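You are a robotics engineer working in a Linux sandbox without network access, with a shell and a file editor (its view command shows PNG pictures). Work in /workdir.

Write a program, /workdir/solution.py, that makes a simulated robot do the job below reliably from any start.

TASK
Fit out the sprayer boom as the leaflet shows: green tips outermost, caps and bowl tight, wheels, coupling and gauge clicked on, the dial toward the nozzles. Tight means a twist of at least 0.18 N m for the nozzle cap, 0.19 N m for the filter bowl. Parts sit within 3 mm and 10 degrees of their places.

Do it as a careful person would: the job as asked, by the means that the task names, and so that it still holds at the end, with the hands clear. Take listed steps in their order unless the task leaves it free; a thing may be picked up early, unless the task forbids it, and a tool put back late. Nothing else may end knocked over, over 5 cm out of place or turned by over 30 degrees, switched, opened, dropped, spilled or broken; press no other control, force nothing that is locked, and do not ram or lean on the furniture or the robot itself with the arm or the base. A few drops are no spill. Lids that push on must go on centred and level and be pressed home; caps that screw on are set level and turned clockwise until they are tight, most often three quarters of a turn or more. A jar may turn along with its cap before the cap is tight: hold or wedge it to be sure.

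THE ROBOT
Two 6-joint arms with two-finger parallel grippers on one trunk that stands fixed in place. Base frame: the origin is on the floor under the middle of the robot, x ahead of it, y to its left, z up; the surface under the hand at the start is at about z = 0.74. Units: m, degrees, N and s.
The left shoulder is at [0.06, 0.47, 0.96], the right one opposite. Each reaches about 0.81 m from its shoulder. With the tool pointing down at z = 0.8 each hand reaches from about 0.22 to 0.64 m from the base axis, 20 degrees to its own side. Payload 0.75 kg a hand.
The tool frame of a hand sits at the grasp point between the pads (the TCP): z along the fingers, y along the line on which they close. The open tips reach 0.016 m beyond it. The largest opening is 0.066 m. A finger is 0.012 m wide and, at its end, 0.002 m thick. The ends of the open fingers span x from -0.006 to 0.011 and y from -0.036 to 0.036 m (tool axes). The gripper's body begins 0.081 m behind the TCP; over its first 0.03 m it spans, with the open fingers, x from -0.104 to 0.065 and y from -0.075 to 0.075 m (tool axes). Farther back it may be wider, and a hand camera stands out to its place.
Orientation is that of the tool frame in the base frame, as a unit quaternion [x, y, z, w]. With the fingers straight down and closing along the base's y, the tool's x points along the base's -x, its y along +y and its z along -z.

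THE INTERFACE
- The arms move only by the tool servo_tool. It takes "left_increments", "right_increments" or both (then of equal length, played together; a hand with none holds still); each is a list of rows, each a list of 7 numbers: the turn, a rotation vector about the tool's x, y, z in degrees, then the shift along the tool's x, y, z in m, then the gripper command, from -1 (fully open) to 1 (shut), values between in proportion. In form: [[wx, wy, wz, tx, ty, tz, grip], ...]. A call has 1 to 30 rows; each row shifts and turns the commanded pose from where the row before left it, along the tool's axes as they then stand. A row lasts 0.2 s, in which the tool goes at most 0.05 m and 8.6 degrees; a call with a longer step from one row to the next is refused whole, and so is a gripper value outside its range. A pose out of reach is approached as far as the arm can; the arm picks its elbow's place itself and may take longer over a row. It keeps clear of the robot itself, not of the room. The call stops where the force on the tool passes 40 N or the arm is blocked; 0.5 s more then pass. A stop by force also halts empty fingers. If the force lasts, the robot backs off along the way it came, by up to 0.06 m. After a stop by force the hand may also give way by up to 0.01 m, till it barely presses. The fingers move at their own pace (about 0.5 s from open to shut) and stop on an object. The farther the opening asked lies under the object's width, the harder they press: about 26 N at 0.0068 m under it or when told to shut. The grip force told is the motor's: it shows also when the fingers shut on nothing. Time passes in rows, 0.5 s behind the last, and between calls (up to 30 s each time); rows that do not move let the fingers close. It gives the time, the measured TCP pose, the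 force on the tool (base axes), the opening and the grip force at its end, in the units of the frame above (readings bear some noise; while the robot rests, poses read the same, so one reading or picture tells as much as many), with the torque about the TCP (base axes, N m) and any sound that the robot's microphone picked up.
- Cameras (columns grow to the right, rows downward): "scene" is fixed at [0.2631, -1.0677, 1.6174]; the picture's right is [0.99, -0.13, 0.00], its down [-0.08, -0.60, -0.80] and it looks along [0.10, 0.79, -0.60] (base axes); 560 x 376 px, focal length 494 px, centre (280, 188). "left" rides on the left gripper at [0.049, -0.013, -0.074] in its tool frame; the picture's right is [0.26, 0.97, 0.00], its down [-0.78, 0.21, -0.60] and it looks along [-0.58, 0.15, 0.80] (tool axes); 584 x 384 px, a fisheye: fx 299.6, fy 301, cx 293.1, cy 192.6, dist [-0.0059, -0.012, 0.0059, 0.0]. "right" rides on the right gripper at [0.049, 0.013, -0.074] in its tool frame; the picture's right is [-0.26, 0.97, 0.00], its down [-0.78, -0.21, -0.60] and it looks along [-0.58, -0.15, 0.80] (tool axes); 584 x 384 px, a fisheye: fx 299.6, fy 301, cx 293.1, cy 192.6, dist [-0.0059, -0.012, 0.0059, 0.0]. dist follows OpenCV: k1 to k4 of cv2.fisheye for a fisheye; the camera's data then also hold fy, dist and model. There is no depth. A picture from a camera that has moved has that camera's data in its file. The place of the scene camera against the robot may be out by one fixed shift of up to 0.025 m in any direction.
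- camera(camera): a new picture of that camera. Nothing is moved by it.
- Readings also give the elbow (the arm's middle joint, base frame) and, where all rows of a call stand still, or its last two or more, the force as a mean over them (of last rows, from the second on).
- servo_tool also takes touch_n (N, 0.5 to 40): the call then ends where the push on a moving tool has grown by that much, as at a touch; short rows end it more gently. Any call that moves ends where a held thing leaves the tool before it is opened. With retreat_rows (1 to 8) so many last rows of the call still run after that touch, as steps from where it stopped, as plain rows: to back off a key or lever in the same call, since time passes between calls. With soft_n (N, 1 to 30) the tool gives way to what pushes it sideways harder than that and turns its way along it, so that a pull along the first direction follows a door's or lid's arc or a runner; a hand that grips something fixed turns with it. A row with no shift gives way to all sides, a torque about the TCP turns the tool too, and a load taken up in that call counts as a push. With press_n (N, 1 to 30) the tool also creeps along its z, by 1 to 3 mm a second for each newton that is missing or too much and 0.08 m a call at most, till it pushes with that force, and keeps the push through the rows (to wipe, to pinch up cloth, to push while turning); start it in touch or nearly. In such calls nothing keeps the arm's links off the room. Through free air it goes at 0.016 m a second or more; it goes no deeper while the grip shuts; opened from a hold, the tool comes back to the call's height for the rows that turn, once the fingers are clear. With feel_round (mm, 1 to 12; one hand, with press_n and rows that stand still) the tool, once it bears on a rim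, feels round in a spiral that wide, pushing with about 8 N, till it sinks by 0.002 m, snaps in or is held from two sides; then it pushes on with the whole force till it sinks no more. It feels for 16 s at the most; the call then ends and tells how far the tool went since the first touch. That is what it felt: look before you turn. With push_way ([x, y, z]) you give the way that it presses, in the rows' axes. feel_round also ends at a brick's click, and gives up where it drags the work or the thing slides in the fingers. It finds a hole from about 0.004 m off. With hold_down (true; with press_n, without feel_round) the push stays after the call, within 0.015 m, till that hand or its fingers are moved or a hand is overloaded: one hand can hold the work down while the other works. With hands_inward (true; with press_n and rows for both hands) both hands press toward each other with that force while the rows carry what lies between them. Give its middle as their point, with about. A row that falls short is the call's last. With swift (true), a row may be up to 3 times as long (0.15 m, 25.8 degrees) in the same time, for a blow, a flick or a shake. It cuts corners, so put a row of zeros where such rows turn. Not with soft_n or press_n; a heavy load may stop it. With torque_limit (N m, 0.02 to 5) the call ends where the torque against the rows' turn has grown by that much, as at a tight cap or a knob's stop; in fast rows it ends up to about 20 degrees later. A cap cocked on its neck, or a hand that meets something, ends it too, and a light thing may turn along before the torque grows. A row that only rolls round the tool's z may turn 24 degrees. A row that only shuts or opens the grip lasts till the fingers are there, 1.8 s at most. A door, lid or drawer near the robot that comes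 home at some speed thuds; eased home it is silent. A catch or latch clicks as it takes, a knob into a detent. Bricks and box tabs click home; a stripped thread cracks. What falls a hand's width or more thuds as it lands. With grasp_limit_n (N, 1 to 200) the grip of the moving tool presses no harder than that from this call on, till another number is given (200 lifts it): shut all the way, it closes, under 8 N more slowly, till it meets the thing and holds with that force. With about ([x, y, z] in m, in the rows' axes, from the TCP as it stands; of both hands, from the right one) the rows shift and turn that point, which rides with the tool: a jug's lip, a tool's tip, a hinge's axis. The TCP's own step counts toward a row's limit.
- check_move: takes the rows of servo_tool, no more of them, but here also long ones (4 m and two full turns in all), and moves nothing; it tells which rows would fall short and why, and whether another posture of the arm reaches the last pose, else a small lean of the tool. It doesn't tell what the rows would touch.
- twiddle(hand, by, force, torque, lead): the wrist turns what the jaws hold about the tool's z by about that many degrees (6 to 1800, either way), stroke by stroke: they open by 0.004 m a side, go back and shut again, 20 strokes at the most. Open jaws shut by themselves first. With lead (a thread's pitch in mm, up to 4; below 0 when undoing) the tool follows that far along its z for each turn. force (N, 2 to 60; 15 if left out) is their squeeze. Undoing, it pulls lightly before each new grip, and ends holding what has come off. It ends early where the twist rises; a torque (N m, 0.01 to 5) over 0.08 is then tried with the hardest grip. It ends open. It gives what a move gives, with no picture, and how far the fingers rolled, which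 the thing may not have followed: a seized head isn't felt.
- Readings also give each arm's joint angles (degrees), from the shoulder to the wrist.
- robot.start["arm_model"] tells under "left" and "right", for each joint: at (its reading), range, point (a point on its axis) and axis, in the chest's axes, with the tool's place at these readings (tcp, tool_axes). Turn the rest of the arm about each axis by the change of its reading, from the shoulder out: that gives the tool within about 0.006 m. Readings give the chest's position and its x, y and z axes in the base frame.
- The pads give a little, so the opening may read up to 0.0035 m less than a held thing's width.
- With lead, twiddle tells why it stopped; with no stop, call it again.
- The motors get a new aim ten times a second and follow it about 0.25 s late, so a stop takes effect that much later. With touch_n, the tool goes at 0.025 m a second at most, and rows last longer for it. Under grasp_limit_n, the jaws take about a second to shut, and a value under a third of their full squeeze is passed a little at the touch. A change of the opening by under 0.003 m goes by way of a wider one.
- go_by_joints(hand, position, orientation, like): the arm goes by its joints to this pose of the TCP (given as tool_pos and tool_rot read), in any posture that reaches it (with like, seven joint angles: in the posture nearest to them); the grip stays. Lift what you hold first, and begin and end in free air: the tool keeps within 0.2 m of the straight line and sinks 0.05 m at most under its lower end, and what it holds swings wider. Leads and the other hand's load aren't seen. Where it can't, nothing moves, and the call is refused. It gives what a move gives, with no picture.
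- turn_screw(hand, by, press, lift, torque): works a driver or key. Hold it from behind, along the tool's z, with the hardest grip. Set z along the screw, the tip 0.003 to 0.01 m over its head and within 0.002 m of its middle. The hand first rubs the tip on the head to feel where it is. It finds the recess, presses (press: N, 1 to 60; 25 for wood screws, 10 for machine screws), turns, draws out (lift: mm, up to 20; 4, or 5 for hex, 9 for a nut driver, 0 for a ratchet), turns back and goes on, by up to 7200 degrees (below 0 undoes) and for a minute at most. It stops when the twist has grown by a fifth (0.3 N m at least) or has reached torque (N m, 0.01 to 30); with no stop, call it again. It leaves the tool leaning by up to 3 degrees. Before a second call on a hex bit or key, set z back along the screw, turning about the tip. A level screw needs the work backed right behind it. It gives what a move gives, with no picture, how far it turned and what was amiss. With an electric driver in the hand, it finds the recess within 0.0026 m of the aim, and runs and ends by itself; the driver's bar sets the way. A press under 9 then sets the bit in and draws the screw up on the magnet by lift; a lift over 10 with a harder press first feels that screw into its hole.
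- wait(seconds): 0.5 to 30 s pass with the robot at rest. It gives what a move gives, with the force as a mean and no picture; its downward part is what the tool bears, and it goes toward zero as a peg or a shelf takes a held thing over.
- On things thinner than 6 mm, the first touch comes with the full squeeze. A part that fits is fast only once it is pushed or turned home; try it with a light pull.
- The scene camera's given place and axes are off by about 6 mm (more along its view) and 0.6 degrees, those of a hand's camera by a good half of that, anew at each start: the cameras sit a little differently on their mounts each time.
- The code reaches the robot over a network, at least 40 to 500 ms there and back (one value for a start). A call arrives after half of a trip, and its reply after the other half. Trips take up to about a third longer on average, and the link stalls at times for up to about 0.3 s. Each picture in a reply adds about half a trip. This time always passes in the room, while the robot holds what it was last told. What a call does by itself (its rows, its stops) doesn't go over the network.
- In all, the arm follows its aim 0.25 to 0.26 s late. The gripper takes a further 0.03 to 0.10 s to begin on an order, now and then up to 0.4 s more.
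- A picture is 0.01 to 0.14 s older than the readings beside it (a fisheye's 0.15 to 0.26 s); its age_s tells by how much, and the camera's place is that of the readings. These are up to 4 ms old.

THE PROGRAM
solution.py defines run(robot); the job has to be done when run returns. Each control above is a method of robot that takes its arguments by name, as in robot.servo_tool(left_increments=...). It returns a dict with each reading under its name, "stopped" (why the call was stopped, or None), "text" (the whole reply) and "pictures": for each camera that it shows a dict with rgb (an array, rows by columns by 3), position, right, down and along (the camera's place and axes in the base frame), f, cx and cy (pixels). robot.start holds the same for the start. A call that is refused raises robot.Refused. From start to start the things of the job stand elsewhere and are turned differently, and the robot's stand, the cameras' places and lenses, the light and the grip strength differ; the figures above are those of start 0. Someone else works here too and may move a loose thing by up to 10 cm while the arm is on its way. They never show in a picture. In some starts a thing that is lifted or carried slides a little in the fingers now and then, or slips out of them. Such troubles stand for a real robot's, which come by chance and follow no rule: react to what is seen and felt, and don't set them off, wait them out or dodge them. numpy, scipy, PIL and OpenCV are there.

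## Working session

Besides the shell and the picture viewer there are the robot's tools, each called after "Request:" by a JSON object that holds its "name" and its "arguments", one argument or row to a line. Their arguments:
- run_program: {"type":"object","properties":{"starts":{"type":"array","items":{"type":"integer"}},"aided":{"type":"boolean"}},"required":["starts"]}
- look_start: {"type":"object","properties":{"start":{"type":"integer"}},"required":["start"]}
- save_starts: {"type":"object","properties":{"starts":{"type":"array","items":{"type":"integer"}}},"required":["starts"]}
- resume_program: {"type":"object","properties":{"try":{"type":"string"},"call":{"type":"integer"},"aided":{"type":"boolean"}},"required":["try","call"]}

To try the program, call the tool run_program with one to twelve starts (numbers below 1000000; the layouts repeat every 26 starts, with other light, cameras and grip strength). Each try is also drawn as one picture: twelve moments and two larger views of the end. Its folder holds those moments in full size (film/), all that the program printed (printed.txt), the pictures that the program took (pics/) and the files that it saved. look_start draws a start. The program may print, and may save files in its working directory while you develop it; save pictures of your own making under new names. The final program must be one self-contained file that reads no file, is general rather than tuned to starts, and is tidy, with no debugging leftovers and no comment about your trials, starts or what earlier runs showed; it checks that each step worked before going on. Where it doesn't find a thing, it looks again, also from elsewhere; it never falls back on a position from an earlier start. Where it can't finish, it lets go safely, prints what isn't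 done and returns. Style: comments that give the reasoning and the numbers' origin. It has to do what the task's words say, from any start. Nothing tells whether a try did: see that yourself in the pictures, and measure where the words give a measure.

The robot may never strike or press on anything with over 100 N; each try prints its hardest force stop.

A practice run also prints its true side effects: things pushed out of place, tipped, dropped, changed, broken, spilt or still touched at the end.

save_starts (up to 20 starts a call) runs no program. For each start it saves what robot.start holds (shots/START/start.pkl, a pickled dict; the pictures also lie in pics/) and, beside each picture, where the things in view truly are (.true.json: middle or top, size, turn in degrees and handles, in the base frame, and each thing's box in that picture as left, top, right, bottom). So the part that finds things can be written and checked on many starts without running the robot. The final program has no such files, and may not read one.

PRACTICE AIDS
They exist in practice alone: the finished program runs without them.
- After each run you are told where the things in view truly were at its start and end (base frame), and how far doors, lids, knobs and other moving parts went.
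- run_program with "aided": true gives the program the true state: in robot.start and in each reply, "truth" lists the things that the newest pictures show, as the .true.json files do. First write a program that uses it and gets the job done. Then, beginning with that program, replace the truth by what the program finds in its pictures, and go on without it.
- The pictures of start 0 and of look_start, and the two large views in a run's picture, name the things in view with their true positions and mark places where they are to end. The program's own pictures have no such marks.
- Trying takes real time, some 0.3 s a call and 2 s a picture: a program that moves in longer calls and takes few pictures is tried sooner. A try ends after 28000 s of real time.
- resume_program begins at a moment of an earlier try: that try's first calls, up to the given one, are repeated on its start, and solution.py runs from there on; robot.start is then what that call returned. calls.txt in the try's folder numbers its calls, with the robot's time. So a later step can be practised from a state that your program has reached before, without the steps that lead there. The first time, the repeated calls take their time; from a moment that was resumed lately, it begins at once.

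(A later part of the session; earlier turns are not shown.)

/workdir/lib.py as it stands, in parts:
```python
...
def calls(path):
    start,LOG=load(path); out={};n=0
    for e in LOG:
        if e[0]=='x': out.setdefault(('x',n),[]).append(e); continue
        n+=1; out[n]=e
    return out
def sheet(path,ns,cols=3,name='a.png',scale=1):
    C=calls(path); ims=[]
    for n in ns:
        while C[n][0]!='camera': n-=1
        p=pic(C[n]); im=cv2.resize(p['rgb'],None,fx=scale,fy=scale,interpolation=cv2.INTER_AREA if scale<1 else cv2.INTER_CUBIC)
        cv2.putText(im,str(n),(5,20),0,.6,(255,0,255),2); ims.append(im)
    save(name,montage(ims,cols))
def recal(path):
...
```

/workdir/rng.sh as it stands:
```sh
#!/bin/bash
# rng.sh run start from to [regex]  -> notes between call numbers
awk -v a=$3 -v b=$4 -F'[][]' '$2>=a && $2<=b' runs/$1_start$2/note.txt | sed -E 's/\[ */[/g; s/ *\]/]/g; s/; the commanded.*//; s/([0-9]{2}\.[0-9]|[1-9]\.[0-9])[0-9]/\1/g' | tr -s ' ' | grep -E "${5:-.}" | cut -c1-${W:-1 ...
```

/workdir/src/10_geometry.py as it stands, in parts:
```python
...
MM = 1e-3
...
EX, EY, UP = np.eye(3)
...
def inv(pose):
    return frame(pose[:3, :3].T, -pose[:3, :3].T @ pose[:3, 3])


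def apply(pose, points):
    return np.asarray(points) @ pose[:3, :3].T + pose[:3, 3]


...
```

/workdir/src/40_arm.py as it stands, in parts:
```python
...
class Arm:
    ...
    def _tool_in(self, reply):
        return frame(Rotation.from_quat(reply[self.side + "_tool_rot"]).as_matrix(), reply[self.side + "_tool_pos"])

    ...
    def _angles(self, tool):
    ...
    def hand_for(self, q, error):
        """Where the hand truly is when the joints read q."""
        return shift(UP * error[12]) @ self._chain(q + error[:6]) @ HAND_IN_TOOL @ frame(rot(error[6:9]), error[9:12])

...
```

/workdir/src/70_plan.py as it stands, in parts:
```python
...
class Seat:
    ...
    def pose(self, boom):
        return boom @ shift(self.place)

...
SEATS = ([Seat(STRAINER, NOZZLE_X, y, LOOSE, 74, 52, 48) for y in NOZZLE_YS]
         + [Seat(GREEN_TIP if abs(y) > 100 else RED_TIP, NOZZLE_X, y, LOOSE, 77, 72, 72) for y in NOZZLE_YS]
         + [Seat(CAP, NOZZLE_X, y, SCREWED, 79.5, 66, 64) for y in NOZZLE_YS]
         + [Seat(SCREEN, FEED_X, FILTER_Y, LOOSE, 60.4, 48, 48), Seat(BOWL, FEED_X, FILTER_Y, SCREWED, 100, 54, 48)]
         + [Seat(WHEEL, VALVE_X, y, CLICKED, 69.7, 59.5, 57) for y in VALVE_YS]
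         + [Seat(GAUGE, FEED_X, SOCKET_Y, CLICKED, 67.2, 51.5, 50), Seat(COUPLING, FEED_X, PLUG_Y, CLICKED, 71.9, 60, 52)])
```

```bash
cd /workdir && export OMP_NUM_THREADS=1 && W=120 ./rng.sh 013 27 315 323 'settle|TROUBLE|!'; for s in 13 38; do echo == $s; grep -B4 "met something" runs/013_start$s/note.txt | grep -E "settle|TROUBLE" | tr -s ' ' | cut -c1-70 | head -22; done; W=150 ./rng.sh 013 13 200 480 'pick red'; python3 - <<'E'
from lib import *
path='runs/013_start27'; C=calls(path); arms,B,V=recal(path)
a=arms[1]; tu=C['x',315][1][1]@inv(V[315][1].pose)
for n in range(316,321):
    hand=tu@a.hand_for(a._angles(a._tool_in(C[n][2])),a.error); top=apply(SEATS[5].pose(B.pose),UP*22*MM)
    print(n,apply(inv(B.pose),hand[:3,3])/MM,hand[:3,2],hand[:3,0],'tip top in hand',apply(inv(hand),top)/MM,C[n][2]['right_width'])
sheet('runs/013_start27',[315,323],2,'a.png',1)
E
```

```text
[316] settle [-2. 2.2 2.4] [-2.8 -3.5 1.3]
[317] settle [-0.19 0.5 -1.0] [0.8 -0.3 -2.1]
[318] settle [5.4 -0.87 -12.0] [-7.9 -7.1 15.3]
[319] settle [5.4 -0.86 -11.6] [-10.3 -8.7 22.8]
[320] TROUBLE the right hand has met something
== 13
[200] settle [-4.48 -1.21 -5.06] [ 7.9 -5.3 -1.4]
[201] settle [ 4.41 -0.04 4.91] [-4.5 1.8 0.4]
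[202] TROUBLE the left hand has met something
[291] settle [ -2.13 2.91 -12.01] [-2.1 -3.2 16.9]
[292] settle [ -2.27 3.17 -11.94] [-11.3 -11.3 21.6]
[293] TROUBLE the right hand has met something
[298] settle [ -1.03 4.44 -11.99] [-3.2 -1. 15.4]
[299] settle [ -0.93 4.79 -11.91] [-13.2 -15.5 17.8]
[300] TROUBLE the right hand has met something
[307] settle [ 1.41 3.26 -4.12] [1.7 2.6 3.4]
[308] settle [ 1.39 3.12 -4.05] [-0.2 0.9 4.6]
[309] settle [ 1.35 5.29 -15.76] [-7.8 -8.2 19.3]
[310] settle [ 1.41 5.41 -15.74] [-11.4 -10.5 21.8]
[311] TROUBLE the right hand has met something
[316] settle [ -0.85 3.34 -12.13] [-3.5 -3.3 14.6]
[317] settle [ -0.77 3.63 -11.97] [-4.9 -5.2 20.3]
[318] TROUBLE the right hand has met something
[325] settle [ 5.9 0.12 -5.63] [-7.9 10.1 9.4]
[326] settle [ 5.76 -0.05 -5.58] [-4.4 5. 12. ]
[327] TROUBLE the left hand has met something
[333] settle [-4.46 0.37 -5.51] [1.4 1.4 6.3]
[334] settle [-4.35 0.67 -5.48] [-9.8 9.9 8.5]
== 38
[283] settle [-0.22 -0.25 -1.03] [-6.6 4.6 1.7]
[284] settle [ 16.56 6.21 -13.61] [-6.4 3.7 0.8]
[285] settle [ 19.86 8.35 -17.8 ] [ 8.9 -5.3 -2.3]
[286] TROUBLE the left hand has met something
[257] pick red tip [0.38 0.49 0.75] left direct 0.2 pitch 6 lean 6 open 19.8
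[280] pick red tip [0.48 -0.01 0.76] left rescue 19.7 pitch 29 lean 29 open 16.8
[284] pick red tip [0.48 -0.01 0.76] right rescue 22.3 pitch 14 lean 14 open 17.9
[293] pick red tip [0.48 -0.01 0.76] right rescue 24.7 pitch 14 lean 14 open 17.9
[300] pick red tip [0.48 -0.01 0.76] right rescue 27.3 pitch 14 lean 14 open 17.9
[311] pick red tip [0.48 -0.01 0.76] right rescue 29.8 pitch 14 lean 14 open 17.9
[318] pick red tip [0.48 -0.01 0.76] left rescue 30.9 pitch 29 lean 29 open 17.0
[327] pick red tip [0.48 -0.01 0.76] left rescue 30.9 pitch 29 lean 29 open 17.0
[335] pick red tip [0.48 -0.01 0.76] right rescue 32.3 pitch 14 lean 14 open 17.9
316 [27.86  7.09 37.21] [ 0.3   0.06 -0.95] [0.92 0.24 0.3 ] tip top in hand [-32.04 -57.28 -70.47] 0.0201
317 [28.05  8.99 41.06] [ 0.3   0.07 -0.95] [0.92 0.23 0.31] tip top in hand [-34.26 -55.66 -66.66] 0.0201
318 [29.57 10.83 35.26] [ 0.31  0.07 -0.95] [0.92 0.23 0.32] tip top in hand [-32.96 -54.51 -73.2 ] 0.0201
319 [29.73 10.86 34.98] [ 0.31  0.08 -0.95] [0.92 0.23 0.32] tip top in hand [-32.72 -54.62 -73.58] 0.0201
320 [29.62 10.66 35.28] [ 0.31  0.08 -0.95] [0.92 0.23 0.32] tip top in hand [-32.68 -54.78 -73.25] 0.0198
```

```bash
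cd /workdir && ls src exp | head -50 && wc -l src/* && cat build.sh
```

```text
exp:
base0.py
base1.py
e1.py
e2.py
e3.py
e4.py
e5.py
e6.py
rec.py

src:
10_geometry.py
20_models.py
25_parts.py
30_vision.py
40_arm.py
50_boom.py
60_bench.py
70_plan.py
75_crew.py
80_job.py
   226 src/10_geometry.py
    78 src/20_models.py
    84 src/25_parts.py
   162 src/30_vision.py
   246 src/40_arm.py
    91 src/50_boom.py
   272 src/60_bench.py
   295 src/70_plan.py
   174 src/75_crew.py
   499 src/80_job.py
  2127 total
#!/bin/bash
# build.sh exp/eN.py -> dev build; build.sh final -> clean build
cd /workdir
if [ "$1" = final ]; then cat src/*.py | grep -v '#D$' > solution.py; else cat src/*.py exp/rec.py $1 > solution.py; fi
python3 -m py_compile solution.py && wc -l solution.py
```

```bash
cd /workdir && cat src/00* src/10* src/20* 2>/dev/null | head -420
```

```text
import collections
import contextlib
import copy
import functools
import itertools
import re

import cv2
import numpy as np
from scipy.optimize import least_squares
from scipy.spatial import ConvexHull
from scipy.spatial.transform import Rotation

MM = 1e-3
DEG = np.pi / 180
EX, EY, UP = np.eye(3)


# ---------------------------------------------------------------- geometry
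# Poses are 4 x 4 matrices, in metres; angles are in radians.

def norm(v):
    return np.linalg.norm(v, axis=-1)


def unit(v):
    v = np.asarray(v, float)
    return v / np.maximum(norm(v), 1e-12)[..., None]


def level(v):
    """The horizontal share of a vector."""
    return np.asarray(v, float) * [1, 1, 0]


def rot(vector):
    return Rotation.from_rotvec(vector).as_matrix()


def rotvec(matrix):
    return Rotation.from_matrix(matrix[:3, :3]).as_rotvec()


def yaw_matrix(a):
    return np.array([[np.cos(a), -np.sin(a), 0], [np.sin(a), np.cos(a), 0], [0, 0, 1]])


def pitch_matrix(a):
    return np.array([[np.cos(a), 0, np.sin(a)], [0, 1, 0], [-np.sin(a), 0, np.cos(a)]])


def angle_between(a, b):
    return np.arccos(np.clip(unit(a) @ unit(b), -1, 1))


def swing(a, b):
    """The shortest turn that takes direction a to direction b."""
    return rot(unit(np.cross(a, b) + 1e-12 * EX) * angle_between(a, b))


def wrap(angle, period=2 * np.pi):
    return (angle + period / 2) % period - period / 2


def frame(turn=np.eye(3), place=(0, 0, 0)):
    pose = np.eye(4)
    pose[:3, :3], pose[:3, 3] = turn, place
    return pose


def shift(offset):
    return frame(place=offset)


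def raised(pose, height):
    return shift(UP * height) @ pose


def inv(pose):
    return frame(pose[:3, :3].T, -pose[:3, :3].T @ pose[:3, 3])


def apply(pose, points):
    return np.asarray(points) @ pose[:3, :3].T + pose[:3, 3]


def turn_about(point, turn):
    return frame(turn, point - turn @ point)


def grid(*axes):
    return np.stack(np.meshgrid(*axes, indexing="ij"), -1).reshape(-1, len(axes))


def spread(*deviations):
    """The information matrix of independent errors with these deviations."""
    return np.diag(1 / np.square(deviations))


# ---------------------------------------------------------------- solids

def lathe(profile, at=(0, 0, 0), axis=UP):
    """Cone faces from a profile in mm.

    The profile lists (radius, height) points, up the outside and in over the
    top; a colour between them paints the faces that follow.
    """
    faces, last, colour = [], None, None
    for entry in profile:
        if len(entry) == 3:
            colour = entry
            continue
        if last is not None:
            faces.append(("cone", np.multiply(at, MM), axis, np.multiply([*last, *entry], MM), colour))
        last = entry
    return faces


def hull(corners, colour):
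    return [("hull", np.multiply(corners, MM), colour)]


def box(xs, ys, zs, colour):
    return hull(list(itertools.product(xs, ys, zs)), colour)


class Shape:
    """A rigid thing of cone faces and convex blocks, to be seen along rays."""

    SIDE_SHADE = 0.62   # a wall's brightness against a top's, lit from above

    def __init__(self, pieces, spacing):
        cones = [p[1:] for p in pieces if p[0] == "cone"]
        self.origin, self.axis, profile, colour = (
            np.array([c[i] for c in cones], float).reshape(-1, n) for i, n in enumerate((3, 3, 4, 3)))
        self.r0, self.z0, self.r1, self.z1 = profile.T
        self.length = np.hypot(self.r1 - self.r0, self.z1 - self.z0)
        # Each face is the line n_r * r + n_z * z = offset, turned round its axis.
        self.n_r, self.n_z = (self.z1 - self.z0) / self.length, (self.r0 - self.r1) / self.length
        self.offset = self.n_r * self.r0 + self.n_z * self.z0
        self.colour = colour * self._shade(self.n_z * self.axis[:, 2])
        self.blocks = []
        edges = self._rims(spacing)
        for _, corners, paint in (p for p in pieces if p[0] == "hull"):
            edges += self._add_block(corners, paint, spacing)
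        self.points, self.tangents = (np.concatenate(e) for e in zip(*edges))
        counts = np.where(abs(self.n_r) > 0.1, np.round(self.length / spacing), 0).astype(int)
        self.limb_face = np.repeat(np.arange(len(counts)), counts)
        self.limb_share = np.concatenate([(np.arange(n) + 0.5) / max(n, 1) for n in [0, *counts]])
        self.centre = (self.points.min(0) + self.points.max(0)) / 2
        self.radius = norm(self.points - self.centre).max() + spacing

    def _shade(self, upward):
        return (self.SIDE_SHADE + (1 - self.SIDE_SHADE) * np.clip(upward, 0, 1))[:, None]

    def _rims(self, spacing):
        rims = {}
        for origin, axis, *ends in zip(self.origin, self.axis, self.r0, self.z0, self.r1, self.z1):
            for r, z in (ends[:2], ends[2:]):
                turn = np.linspace(0, 2 * np.pi, int(2 * np.pi * r / spacing), endpoint=False)
                out = np.c_[np.cos(turn), np.sin(turn), 0 * turn] @ swing(UP, axis).T
                rims[(*origin, r, z)] = (origin + z * axis + r * out, np.cross(axis, out))
        return list(rims.values())

    def _add_block(self, corners, paint, spacing):
        body = ConvexHull(corners)
        planes = np.unique(body.equations.round(8), axis=0)
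        self.blocks.append((planes, np.multiply(paint, self._shade(planes[:, 2]))))
        on_plane = abs(corners @ planes[:, :3].T + planes[:, 3]) < 1e-6
        edges = []
        for i, j in itertools.combinations(range(len(corners)), 2):
            normals = planes[on_plane[i] & on_plane[j], :3]
            if len(normals) > 1 and (normals @ normals.T).min() < 0.9:
                line = corners[j] - corners[i]
                share = np.linspace(0, 1, int(norm(line) / spacing + 0.37) + 2)[1:-1, None]
                edges.append((corners[i] + share * line, unit(line) + 0 * share))
        return edges

    def cast(self, eye, rays):
        """Depth and colour of the first face that each ray from the eye meets."""
        depth, colour = np.full(len(rays), np.inf), np.zeros((len(rays), 3))
        if len(self.r0):
            start = eye - self.origin
            z, dz = (start * self.axis).sum(1), rays @ self.axis.T
            a, b, c = 1 - dz ** 2, rays @ start.T - z * dz, (start ** 2).sum(1) - z ** 2
            k, dk, weight = self.offset - self.n_z * z, -self.n_z * dz, self.n_r ** 2 + 1e-10
            qa, qb, qc = weight * a - dk ** 2, weight * b - k * dk, weight * c - k ** 2
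            ray, face = np.nonzero((qb ** 2 * (1 + 1e-12) > qa * qc) & (qa != 0))
            qa, qb, a, b, dz = (v[ray, face] for v in (qa, qb, a, b, dz))
            found = np.full((len(rays), len(z)), np.inf)
            for sign in (-1, 1):
                t = (sign * np.sqrt(abs(qb ** 2 - qa * qc[face])) - qb) / qa
                out = np.sqrt(abs(a * t * t + 2 * b * t + c[face])) - self.r0[face]
                up = z[face] + t * dz - self.z0[face]
                along = up * self.n_r[face] - out * self.n_z[face]
                hit = ((t > 0) & (along >= 0) & (along <= self.length[face])
                       & (abs(out * self.n_r[face] + up * self.n_z[face]) < 1e-5))
                found[ray[hit], face[hit]] = np.minimum(found[ray[hit], face[hit]], t[hit])
            depth, colour = found.min(1), self.colour[found.argmin(1)]
        for planes, paints in self.blocks:
            closing = rays @ planes[:, :3].T + 1e-12
            t = -(planes[:, :3] @ eye + planes[:, 3]) / closing
            entries = np.where(closing < 0, t, -np.inf)
            enter, leave = entries.max(1), np.where(closing > 0, t, np.inf).min(1)
            hit = (enter > 0) & (enter < leave) & (enter < depth)
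            depth[hit], colour[hit] = enter[hit], paints[entries[hit].argmax(1)]
        return depth, colour

    def edges(self, eye):
        """Points and tangents of all rims, creases and outlines, seen from the eye."""
        i, share = self.limb_face, self.limb_share
        axis, start = self.axis[i], eye - self.origin[i]
        height = (start * axis).sum(1)
        toward = start - height[:, None] * axis
        cos = (self.offset[i] - self.n_z[i] * height) / (self.n_r[i] * norm(toward) + 1e-12)
        cos, toward = np.clip(cos, -1, 1)[:, None], unit(toward)
        dr, dz = (self.r1 - self.r0)[i, None], (self.z1 - self.z0)[i, None]
        points, tangents = [self.points], [self.tangents]
        for side in (-1, 1):
            out = cos * toward + side * np.sqrt(1 - cos ** 2) * np.cross(axis, toward)
            line = dr * out + dz * axis
            points.append(self.origin[i] + self.r0[i, None] * out + self.z0[i, None] * axis + share[:, None] * line)
            tangents.append(unit(line))
        return np.concatenate(points), np.concatenate(tangents)


# ---------------------------------------------------------------- the things
# Sizes are in mm, measured on the parts. Colours are those of a top face in a
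# picture scaled so that the bench is TABLE.

TABLE, PLATE, WHITE, STEEL = (185, 185, 185), (85, 90, 100), (240, 240, 240), (290, 290, 290)
BLACK, HOLE, FINGER, BRASS, BORE = (28, 28, 29), (4, 4, 4), (42, 42, 42), (225, 180, 85), (90, 55, 15)

TABLE_Z = 0.74
PIXEL_CENTRE = 0.5      # the given centre counts from a pixel's corner

# The boom's frame: on the bench under the plate's middle, x from the nozzles
# toward the feed pipe, y toward the coupling.
PLATE_HALF = (78.5, 194.5)
NOZZLE_X, FEED_X, VALVE_X = -37, 47, 6
NOZZLE_YS, VALVE_YS = (150, 50, -50, -150), (100, -100)
FILTER_Y, SOCKET_Y, PLUG_Y = 42, -32, 165


def about(middle, half):
    return middle - half, middle + half


def boom_shape(spacing):
    pipe_z = 32.2
    pieces = box(about(0, PLATE_HALF[0]), about(0, PLATE_HALF[1]), (0, 10), PLATE)
    pieces += box((-76.3, -63.7), about(0, 42.2), (9, 10.3), WHITE)
    for x, y in [(NOZZLE_X, y) for y in (-125, -26, 26, 125)] + [(FEED_X, 122), (FEED_X, -72)]:
        pieces += box(about(x, 14.8), about(y, 6.8), (10, 44), WHITE)
    for y in NOZZLE_YS:
        pieces += box(about(NOZZLE_X, 12.6), about(y, 11.6), (18.5, 46), BLACK)
        pieces += lathe([BLACK, (10.4, 46), (10.4, 73.4), (7.6, 73.4), HOLE, (7.6, 47), (0, 47)], (NOZZLE_X, y, 0))
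    for y in VALVE_YS:
        pieces += lathe([BLACK, (0, 7.4), (11.4, 7.4), (11.4, 15.8), (9.5, 15.8), STEEL, (9.5, 179.3), BLACK,
                         (11.4, 179.3), (11.4, 187.5), (0, 187.5)], (NOZZLE_X, 0, pipe_z), np.sign(y) * EY)
        pieces += lathe([BLACK, (8.5, NOZZLE_X), (8.5, FEED_X)], (0, y, pipe_z), EX)
        pieces += box(about(VALVE_X, 12.4), about(y, 11.5), (19.2, 49.2), BLACK)
        pieces += lathe([BRASS, (8.8, 49.2), (8.8, 56.9), (3.7, 56.9), (3.7, 68.7), (2.7, 69.7), (0, 69.7)],
                        (VALVE_X, y, 0))
    pieces += lathe([BLACK, (0, -111.7), (9.3, -111.7), (9.3, PLUG_Y)], (FEED_X, 0, pipe_z), EY)
    pieces += lathe([BLACK, (22.7, 10), (22.7, 47.2), (17.5, 47.2), (17.5, 59.4), (15.5, 59.4), HOLE, (15.5, 52),
                     (10.4, 52), (10.4, 60.4), BLACK, (0, 60.4)], (FEED_X, FILTER_Y, 0))
    pieces += lathe([BRASS, (12.2, 10), (12.2, 48), (13.1, 48), (13.1, 49.8), (10.9, 51.4), (10.9, 66.2),
                     (9.9, 67.2), (6.2, 67.2), BORE, (6.2, 50), (0, 50)], (FEED_X, SOCKET_Y, 0))
    pieces += lathe([BRASS, (12.6, 10), (12.6, 51), (6.8, 51), (6.8, 70.4), (5.3, 71.9), (0, 71.9)],
                    (FEED_X, PLUG_Y, 0))
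    return Shape(pieces, spacing)


def leaflet_shape():
    """An A3 sheet that leans back by 30 degrees, with the two dark drawings of its last row."""
    def sheet(corners, front, colour):
        return hull(np.array([(x, y, z) for y, z in corners for x in (front, 1)]) @ pitch_matrix(30 * DEG).T, colour)

    return Shape(sheet(itertools.product(about(0, 210), (6, 308)), 0, STEEL)
                 + sheet(itertools.product((-194, -56), (23, 79)), -0.1, PLATE)
                 + sheet(((95, 39), (79, 68), (-43, 53), (-35, 21)), -0.1, PLATE), 6 * MM)


BOOM, BOOM_CLOSE_UP, LEAFLET = boom_shape(4 * MM), boom_shape(2.2 * MM), leaflet_shape()

# The hand's frame has the tool's axes and lies midway between the fingers'
# end edges, which are 16 mm beyond the TCP and 3.5 mm toward the camera.
HAND_IN_TOOL = shift([3.5 * MM, 0, 16 * MM])
FULL_OPENING = 66 * MM

# One finger of a shut hand: a wedge whose inner face falls back by 5.5
# degrees, on a thicker root.
FINGER_WEDGE = ([(x, y, 0) for x in (-4.93, 4.93) for y in (0, 1.76)]
                + [(x, y, -53) for x in (-23.3, 15.75) for y in (5.09, 24.89)])
FINGER_ROOT = [(x, y, z) for y in (4.5, 29)
               for x, z in ((-24, -52), (16, -52), (26, -60), (27, -76), (20, -101), (-38, -101))]


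def finger_pair(corners, opening):
    return [piece for side in (1, -1)
            for piece in hull([(x, side * (y + opening / MM / 2), z) for x, y, z in corners], FINGER)]
```

```bash
cd /workdir && cat src/25* src/40*
```

```text
BLUE, RED, GREEN, YELLOW, ORANGE = (75, 125, 198), (218, 60, 48), (90, 140, 65), (232, 188, 58), (228, 115, 48)
MESH, SMOKE, GREY, RIM, WOOD = (170, 170, 172), (118, 112, 102), (142, 144, 150), (275, 275, 275), (208, 180, 128)


class Kind:
    """A sort of loose thing. Its frame is under its middle as it stands, z up its axis.

    hue: the range of hues (degrees) that gives it away, or None for a dark thing.
    period: the turn about z after which it looks the same again, 0 if it is round.
    rests: (tilt, spin) in degrees of the other ways in which it can lie.
    pinch: the height at which it is gripped. grips: (spin, width) of each way to grip it.
    """

    def __init__(self, name, pieces, hue, period=0, rests=(), pinch=0, grips=()):
        self.name, self.hue, self.period, self.pinch = name, hue, period * DEG, pinch * MM
        self.shape = Shape(pieces, max(1.5 * MM, Shape(pieces, 2 * MM).radius / 18))
        self.height = self.shape.points[:, 2].max()
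        self.grips = [(spin * DEG, width * MM) for spin, width in grips]
        self.round = len(grips) > 20
        self.rests = [self.laid(pitch_matrix(tilt * DEG) @ yaw_matrix(spin * DEG)) for tilt, spin in [(0, 0), *rests]]

    def laid(self, turn):
        """So turned, with its middle over the origin and its lowest point at 0."""
        return frame(turn, -level(turn @ self.shape.centre) - UP * (self.shape.points @ turn[2]).min())

    def yaws(self, rest, step):
        period = self.period if abs(rest[2, 2]) > 0.99 else 2 * np.pi
        return np.linspace(0, period, max(1, round(period / step)), endpoint=False)


def all_round(width):
    return [(spin, width) for spin in range(0, 360, 12)]


def tip_kind(name, colour, hue):
    profile = [colour, (0, 0), (3.8, 0), (3.8, 5), (10, 5), (10, 7.6), (5.9, 7.6), (5.9, 20.5), (4.3, 22.2),
               (1.1, 22.2), BLACK, (0, 22.2)]
    return Kind(name, lathe(profile), hue, rests=[(107, 0), (39, 0), (180, 0)], pinch=16.5, grips=all_round(11.8))


GREEN_TIP, RED_TIP = tip_kind("green tip", GREEN, (75, 160)), tip_kind("red tip", RED, (-15, 13))
STRAINER = Kind(
    "strainer",
    lathe([BLUE, (0, 0), (7, 0), (7, 3), (6.7, 3), MESH, (6.7, 19.5), BLUE, (6.9, 19.5), (6.9, 26.3), (10.5, 26.3),
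           (10.5, 28), (9.9, 28.6), (4.9, 28.6), (35, 65, 120), (4.9, 20), (0, 20)]),
    (195, 235), rests=[(83, 0), (180, 0)], pinch=27.4, grips=all_round(21))
CAP = Kind(
    "cap",
    lathe([(90, 65, 15), (0, 16), (12, 16), (12, 0), YELLOW, (15.5, 0), (15.5, 17.7), (228, 210, 105),
           (14.5, 18.7), (6.5, 18.7), (6.5, 18), (65, 45, 15), (0, 18)])
    + box((15, 20.7), (-1.9, 1.9), (1.8, 17.3), YELLOW) + box((-20.7, -15), (-1.9, 1.9), (1.8, 17.3), YELLOW),
    (39, 68), period=180, rests=[(180, 0), (90, 45), (90, -45)], pinch=11,
    grips=[(side + spin, 31) for side in (0, 180) for spin in range(-42, 43, 14)])     # clear of the wings
SCREEN = Kind(
    "filter screen",
    lathe([BLACK, (0, 0), (10.9, 0), WHITE, (12.5, 0), (12.5, 4), (14.5, 4), (14.5, 6), (13.5, 6), MESH, (13.5, 48),
           RIM, (14.5, 48), (14.5, 52), (10.9, 52), FINGER, (0, 52)]),
    None, rests=[(90, 0)], pinch=44, grips=all_round(27))
BOWL = Kind(
    "filter bowl",
    lathe([BLACK, (0, 20), (18, 20), (18, 0), SMOKE, (22.3, 0), (22.3, 12), (21.6, 12.5), (21.6, 57), (18, 61), (0, 61)]),
    None, rests=[(90, 0), (180, 0)], pinch=47, grips=all_round(43))
WHEEL = Kind(
    "valve wheel",
    lathe([(70, 10, 8), (0, 0), (4, 0), RED, (7.9, 0), (7.9, 12.2)])
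    + [piece for lobe in (0, 60, 120) for piece in hull(
        np.array([(i * x, j * y, z) for i in (1, -1) for j in (1, -1) for z in (12.2, 21.4)
                  for x, y in ((16.7, 1.4), (11.85, 6.85))]) @ yaw_matrix(lobe * DEG), RED)],
    (-15, 13), period=60, rests=[(180, 0), (59, 30), (90, 30)], pinch=16.8, grips=all_round(32))
GAUGE = Kind(       # the dial faces its -x
    "gauge",
    lathe([BRASS, (0, 0), (5.7, 0), (5.7, 28)])
    + lathe([FINGER, (0, -11.1), (23.5, -11.1), (25, -9.6), (25, 9.6), (23.5, 11.1), (22.4, 11.1), STEEL, (0, 11.1)],
            (0, 0, 51.3), -EX),
    None, period=360, rests=[(90, 0), (90, 180)], pinch=53, grips=[(0, 50), (180, 50), (90, 22), (270, 22)])
COUPLING = Kind(
    "coupling",
    lathe([BLACK, (0, 0), (7.3, 0), ORANGE, (13.3, 0), (13.3, 20), (10.7, 20), GREY, (10.7, 26), (7.3, 26), (7.3, 36),
           (5.2, 46), (0, 46)]),
    (12, 31), rests=[(90, 0), (106, 0)], pinch=15, grips=all_round(26.6))
RACK = Kind("rack", box(about(0, 25.5), about(0, 90), (0, 15), WOOD), (22, 48), period=180)
BLOCK = Kind("block", box(about(0, 35), about(0, 40), (0, 20), WOOD), (22, 48), period=180)
# ---------------------------------------------------------------- an arm

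class Trouble(Exception):
    """A step did not work out."""


DOWNWARD = np.diag([-1.0, 1.0, -1.0])


def facing(heading, lean=0.0):
    """A hand whose camera looks along a heading, its fingers leaning that way."""
    return rot(UP * heading) @ rot(-EY * lean) @ DOWNWARD


def camera_pose(picture):
    axes = np.array([picture["right"], picture["down"], picture["along"]]).T
    return frame(Rotation.from_matrix(axes).as_matrix(), picture["position"])


def straight(start, end, step, turn=6 * DEG):
    """Evenly spaced poses from one to another."""
    way, about_axis = (end - start)[:3, 3], rotvec(end @ inv(start))
    count = int(max(norm(way) / step, norm(about_axis) / turn)) + 1
    return [frame(rot(about_axis * i / count) @ start[:3, :3], start[:3, 3] + way * i / count) for i in range(1, count + 1)]


class Arm:
    """One arm: its chain, the errors of its readings, and moves of its hand.

    The angles are: turn of the base, lean of the upper arm from upright, bend
    of the elbow from straight, then the wrist's roll, pitch and roll.
    """

    STIFFNESS = np.array([100, 265, 227, 40, 75, 22])   # N m a radian, from the torques read against the joints' lag

    def __init__(self, robot, side):
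        self.robot, self.side, self.reply = robot, side, robot.start
        model = robot.start["arm_model"][side]
        chest = frame(np.array(robot.start["chest axes"]).T, robot.start["chest position"])
        self.shoulder, elbow, wrist, tcp = apply(chest, [*np.array(model["point"])[[1, 3, 5]], model["tcp"]])
        self.upper, self.fore, self.last = norm(elbow - self.shoulder), norm(wrist - elbow), norm(tcp - wrist)
        upper = elbow - self.shoulder
        lean = np.arctan2(upper @ unit(level(wrist - self.shoulder)), upper[2])
        self.lean_limit = lean + (model["range"][1][1] - model["at"][1]) * DEG
        self.bounds = np.array([(-170, -90, 16, -170, 0, -173), (170, self.lean_limit / DEG - 1.2, 170, 170, 124, 173)]) * DEG
        self.tool = self.aim = self._tool_in(robot.start)
        self.given_mounts = [inv(self.tool) @ camera_pose(robot.start["pictures"][side])]
        self.mount = inv(HAND_IN_TOOL) @ self.given_mounts[0]
        self.error = np.zeros(13)       # zeros of the joints, turn and shift of the hand, height of the base
        self.touch_up = np.eye(4)       # what the newest sight of the boom adds to that, near where it was had
        self.wanted = self.angles       # the angles at which the joints would rest, if nothing were in the way
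        self.trend = np.zeros(6)        # the way that each joint last went, -1 to 1
        self.doubt = 99                 # of how far the joints rest from their aims, in units of their scatter squared
        self.push = 0.0                 # N with which it is told to press down
        self.latched = False            # whether the last sound heard was a snap, rather than the pop of one let go
        self.opening, self.view = FULL_OPENING, None

    # --- the chain

    def _tool_in(self, reply):
        return frame(Rotation.from_quat(reply[self.side + "_tool_rot"]).as_matrix(), reply[self.side + "_tool_pos"])

    def _chain(self, q):
        upper = yaw_matrix(q[0]) @ pitch_matrix(q[1])
        fore = upper @ pitch_matrix(q[2])
        tool = fore @ yaw_matrix(q[3]) @ pitch_matrix(q[4]) @ yaw_matrix(q[5])
        return frame(tool, self.shoulder + self.upper * upper[:, 2] + self.fore * fore[:, 2] + self.last * tool[:, 2])

    def _angles(self, tool):
        x, y, z = tool[:3, 3] - self.last * tool[:3, 2] - self.shoulder
        cos = (x * x + y * y + z * z - self.upper ** 2 - self.fore ** 2) / (2 * self.upper * self.fore)
        base, bend = np.arctan2(y, x), np.arccos(min(1.0, max(-1.0, cos)))
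        lean = np.arctan2(np.hypot(x, y), z) - np.arctan2(self.fore * np.sin(bend), self.upper + self.fore * np.cos(bend))
        w = (yaw_matrix(base) @ pitch_matrix(lean + bend)).T @ tool[:3, :3]
        return np.array([base, lean, bend, np.arctan2(w[1, 2], w[0, 2]),
                         np.arccos(min(1.0, max(-1.0, w[2, 2]))), np.arctan2(w[2, 1], -w[2, 0])])

    def hand_for(self, q, error):
        """Where the hand truly is when the joints read q."""
        return shift(UP * error[12]) @ self._chain(q + error[:6]) @ HAND_IN_TOOL @ frame(rot(error[6:9]), error[9:12])

    def angles_for(self, hand):
        """What the joints read when the hand truly is at this pose."""
        tool = hand @ inv(HAND_IN_TOOL @ frame(rot(self.error[6:9]), self.error[9:12]))
        return self._angles(shift(-UP * self.error[12]) @ inv(self.touch_up) @ tool) - self.error[:6]

    def strain(self, hand):
        """How awkward a pose is for the arm: 0 at ease, about 1 near a joint's limit, infinite beyond.

        A nearly straight elbow or wrist counts as a limit, as the arm is unsteady there.
        """
        q = self.angles_for(hand) / DEG
        left = np.array([(self.lean_limit / DEG - 2 - q[1]) / 6, (q[2] - 18) / 30, (135 - q[2]) / 15, (115 - abs(q[3])) / 80,
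                         (q[4] - 10) / 20, (120 - q[4]) / 15, (168 - abs(q[5])) / 60])
        if left.min() < 0 or hand[0, 3] - self.last * hand[0, 2] < 0.18:    # or the wrist is at the chest
            return np.inf
        return np.square(1 - np.minimum(left, 1)).sum()

    def heading_to(self, point):
        return np.arctan2(point[1] - self.shoulder[1], point[0] - self.shoulder[0])

    # --- readings

    @property
    def angles(self):
        return self._angles(self.tool)

    @property
    def hand(self):
        return self.touch_up @ self.hand_for(self.angles, self.error)

    @property
    def goal(self):
        """Where the hand was last sent."""
        return self.touch_up @ self.hand_for(self.wanted, self.error)

    @property
    def width(self):
        return self.reply[self.side + "_width"]

    @property
    def force(self):
        return np.array(self.reply[self.side + "_contact_force"])

    def torque_about(self, point):
        """The twist on the hand about an upright axis, counter-clockwise."""
        return (self.reply[self.side + "_wrist_torque"] + np.cross((self.hand @ inv(HAND_IN_TOOL))[:3, 3] - point, self.force))[2]

    def fingers(self, view, width=None):
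        """The fingers, as something that hides part of a view."""
        pieces = finger_pair(FINGER_WEDGE, width or self.width) + finger_pair(FINGER_ROOT, width or self.width)
        return Shape(pieces, 20 * MM), view.pose @ inv(self.mount)

    def placed(self, view):
        """An earlier view, placed by what is now known of the arm's errors."""
        return view.moved(self.hand_for(view.angles, self.error) @ self.mount)

    def _listen(self, text):
        for sound in re.findall(r"snap|click|pop", " ".join(re.findall(r"heard:.*", text))):
            self.latched = sound != "pop"

    def look(self):
        reply = self.robot.camera(camera=self.side)
        self._listen(reply["text"])
        picture = reply["pictures"][self.side]
        given = camera_pose(picture)
        self.given_mounts.append(inv(self.tool) @ given)
        mount = np.median(self.given_mounts, axis=0)
        self.tool = given @ inv(frame(rot(rotvec(mount)), mount[:3, 3]))
        self.view = View(picture, self.hand @ self.mount, self.angles)
        return self.view

    def find_mount(self, views):
        """Places the camera on the hand, by where the open fingers show in its pictures."""
        roots = [(Shape(finger_pair(FINGER_ROOT, FULL_OPENING), 20 * MM), np.eye(4))]
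        wedges = Shape(finger_pair(FINGER_WEDGE, FULL_OPENING), 1.5 * MM)
        fit = Fit([(view.moved(self.mount), roots) for view in views], wedges, np.eye(4),
                  spread(*[1e-6] * 3, *[6 * MM] * 3), (30, 10, 3))
        if fit.share < 0.4:
            raise Trouble(f"the {self.side} camera does not show the fingers")
        self.mount = inv(fit.pose) @ self.mount

    # --- moves

    def _send(self, aims, **options):
        """Plays rows that lead the commanded pose through these; tells whether all of them ran."""
        rows, start = [], self.aim
        for end in aims:
            turn, way = rotvec(inv(start) @ end), end[:3, 3] - start[:3, 3]
            count = int(max(norm(turn) / (8.4 * DEG), norm(way) / 0.049)) + 1   # a row's limits
            rows += [np.r_[turn / count / DEG, (start[:3, :3] @ rot(turn * i / count)).T @ way / count,
                           1 - 2 * self.opening / FULL_OPENING].tolist() for i in range(count)]
            start = end
        for first in range(0, len(rows), 30):
            self.reply = self.robot.servo_tool(**{self.side + "_increments": rows[first:first + 30]}, **options)
            self.tool = self._tool_in(self.reply)
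            self._listen(self.reply["text"])
            if self.reply["stopped"] or "out of reach" in self.reply["text"]:
                self._rest_here()
                return False
        self.aim = start
        return True

    def _rest_here(self):
        self.aim, self.wanted, self.trend, self.push, self.doubt = self.tool, self.angles, np.zeros(6), 0.0, 99

    def _aim_for(self, q):
        """Friction makes each joint trail its aim, so it is aimed ahead by that much.

        The angles are from moves there and back; the shoulder's grows with the reach. Without
        this the joints would start one after the other, and a lift would begin with a 7 mm swerve.
        A push is shared out by the joints' levers; simply aiming lower would also push sideways.
        """
        place = self.hand_for(q, self.error)[:3, 3]
        levers = np.array([self.hand_for(q + step, self.error)[2, 3] - place[2] for step in 1e-5 * np.eye(6)]) / 1e-5
        friction = np.array([0.3, 1.4 * norm(level(place - self.shoulder)), 0.32, 0.11, 0.12, 0.2]) * DEG
        return self._chain(q + self.trend * friction - self.push * levers / self.STIFFNESS)

    def follow(self, hands, rest=0, free=True, push=0.0, **options):
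        """Takes the hand through these poses, one a row, then rests for some rows.

        Where a move in free air ends shows how the arm sags there, and later moves allow for that.
        Every move also scatters by about 0.7 mm, so the misses of short ones are averaged.
        """
        aims, start = [], self.wanted
        for hand in hands + hands[-1:] * max(rest, int(abs(push - self.push) / 2) + 1 - len(hands)):
            q = np.clip(self.angles_for(hand), *self.bounds)
            self.trend = np.clip(self.trend + (q - self.wanted) / (0.03 * DEG), -1, 1)
            self.wanted, self.push = q, self.push + np.clip(push - self.push, -2, 2)
            aims.append(self._aim_for(q))
        done = self._send(aims, **options)
        if free:
            if not done or norm((self.hand - self.goal)[:3, 3]) > 30 * MM:
                self._rest_here()
                raise Trouble(f"the {self.side} arm was stopped on its way")
            self.doubt += 0.25 + (abs(self.wanted - start).max() / (10 * DEG)) ** 2
            self.doubt /= self.doubt + 1
            self.wanted = self.wanted + self.doubt * (self.angles - self.wanted)
            self.aim = self._aim_for(self.wanted)
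        return done

    def go(self, hand, step=10 * MM, **options):
        return self.follow(straight(self.goal, hand, step), **options)

    def relax(self):
        """Eases the aim back to where the joints are, so that the hand neither presses on nor pulls."""
        self._send(straight(self.aim, self.tool, 4 * MM))
        aim = self.aim
        self._rest_here()
        self.aim = aim

    def settle(self, hand, within):
        """Goes to a pose, and again while the hand rests outside these bounds along its axes."""
        for again in range(4):
            self.go(hand, 3 * MM)
            miss = (inv(hand) @ self.hand)[:3, 3]
            note('      settle', miss / MM, self.force)  #D
            if (abs(miss) < within).all():
                break
            if again and norm(miss) > 6 * MM:
                self.relax()
                raise Trouble(f"the {self.side} hand has met something")

    def set_opening(self, opening, **options):
        self.opening = min(opening, FULL_OPENING)
        self._send([self.aim], **options)
```

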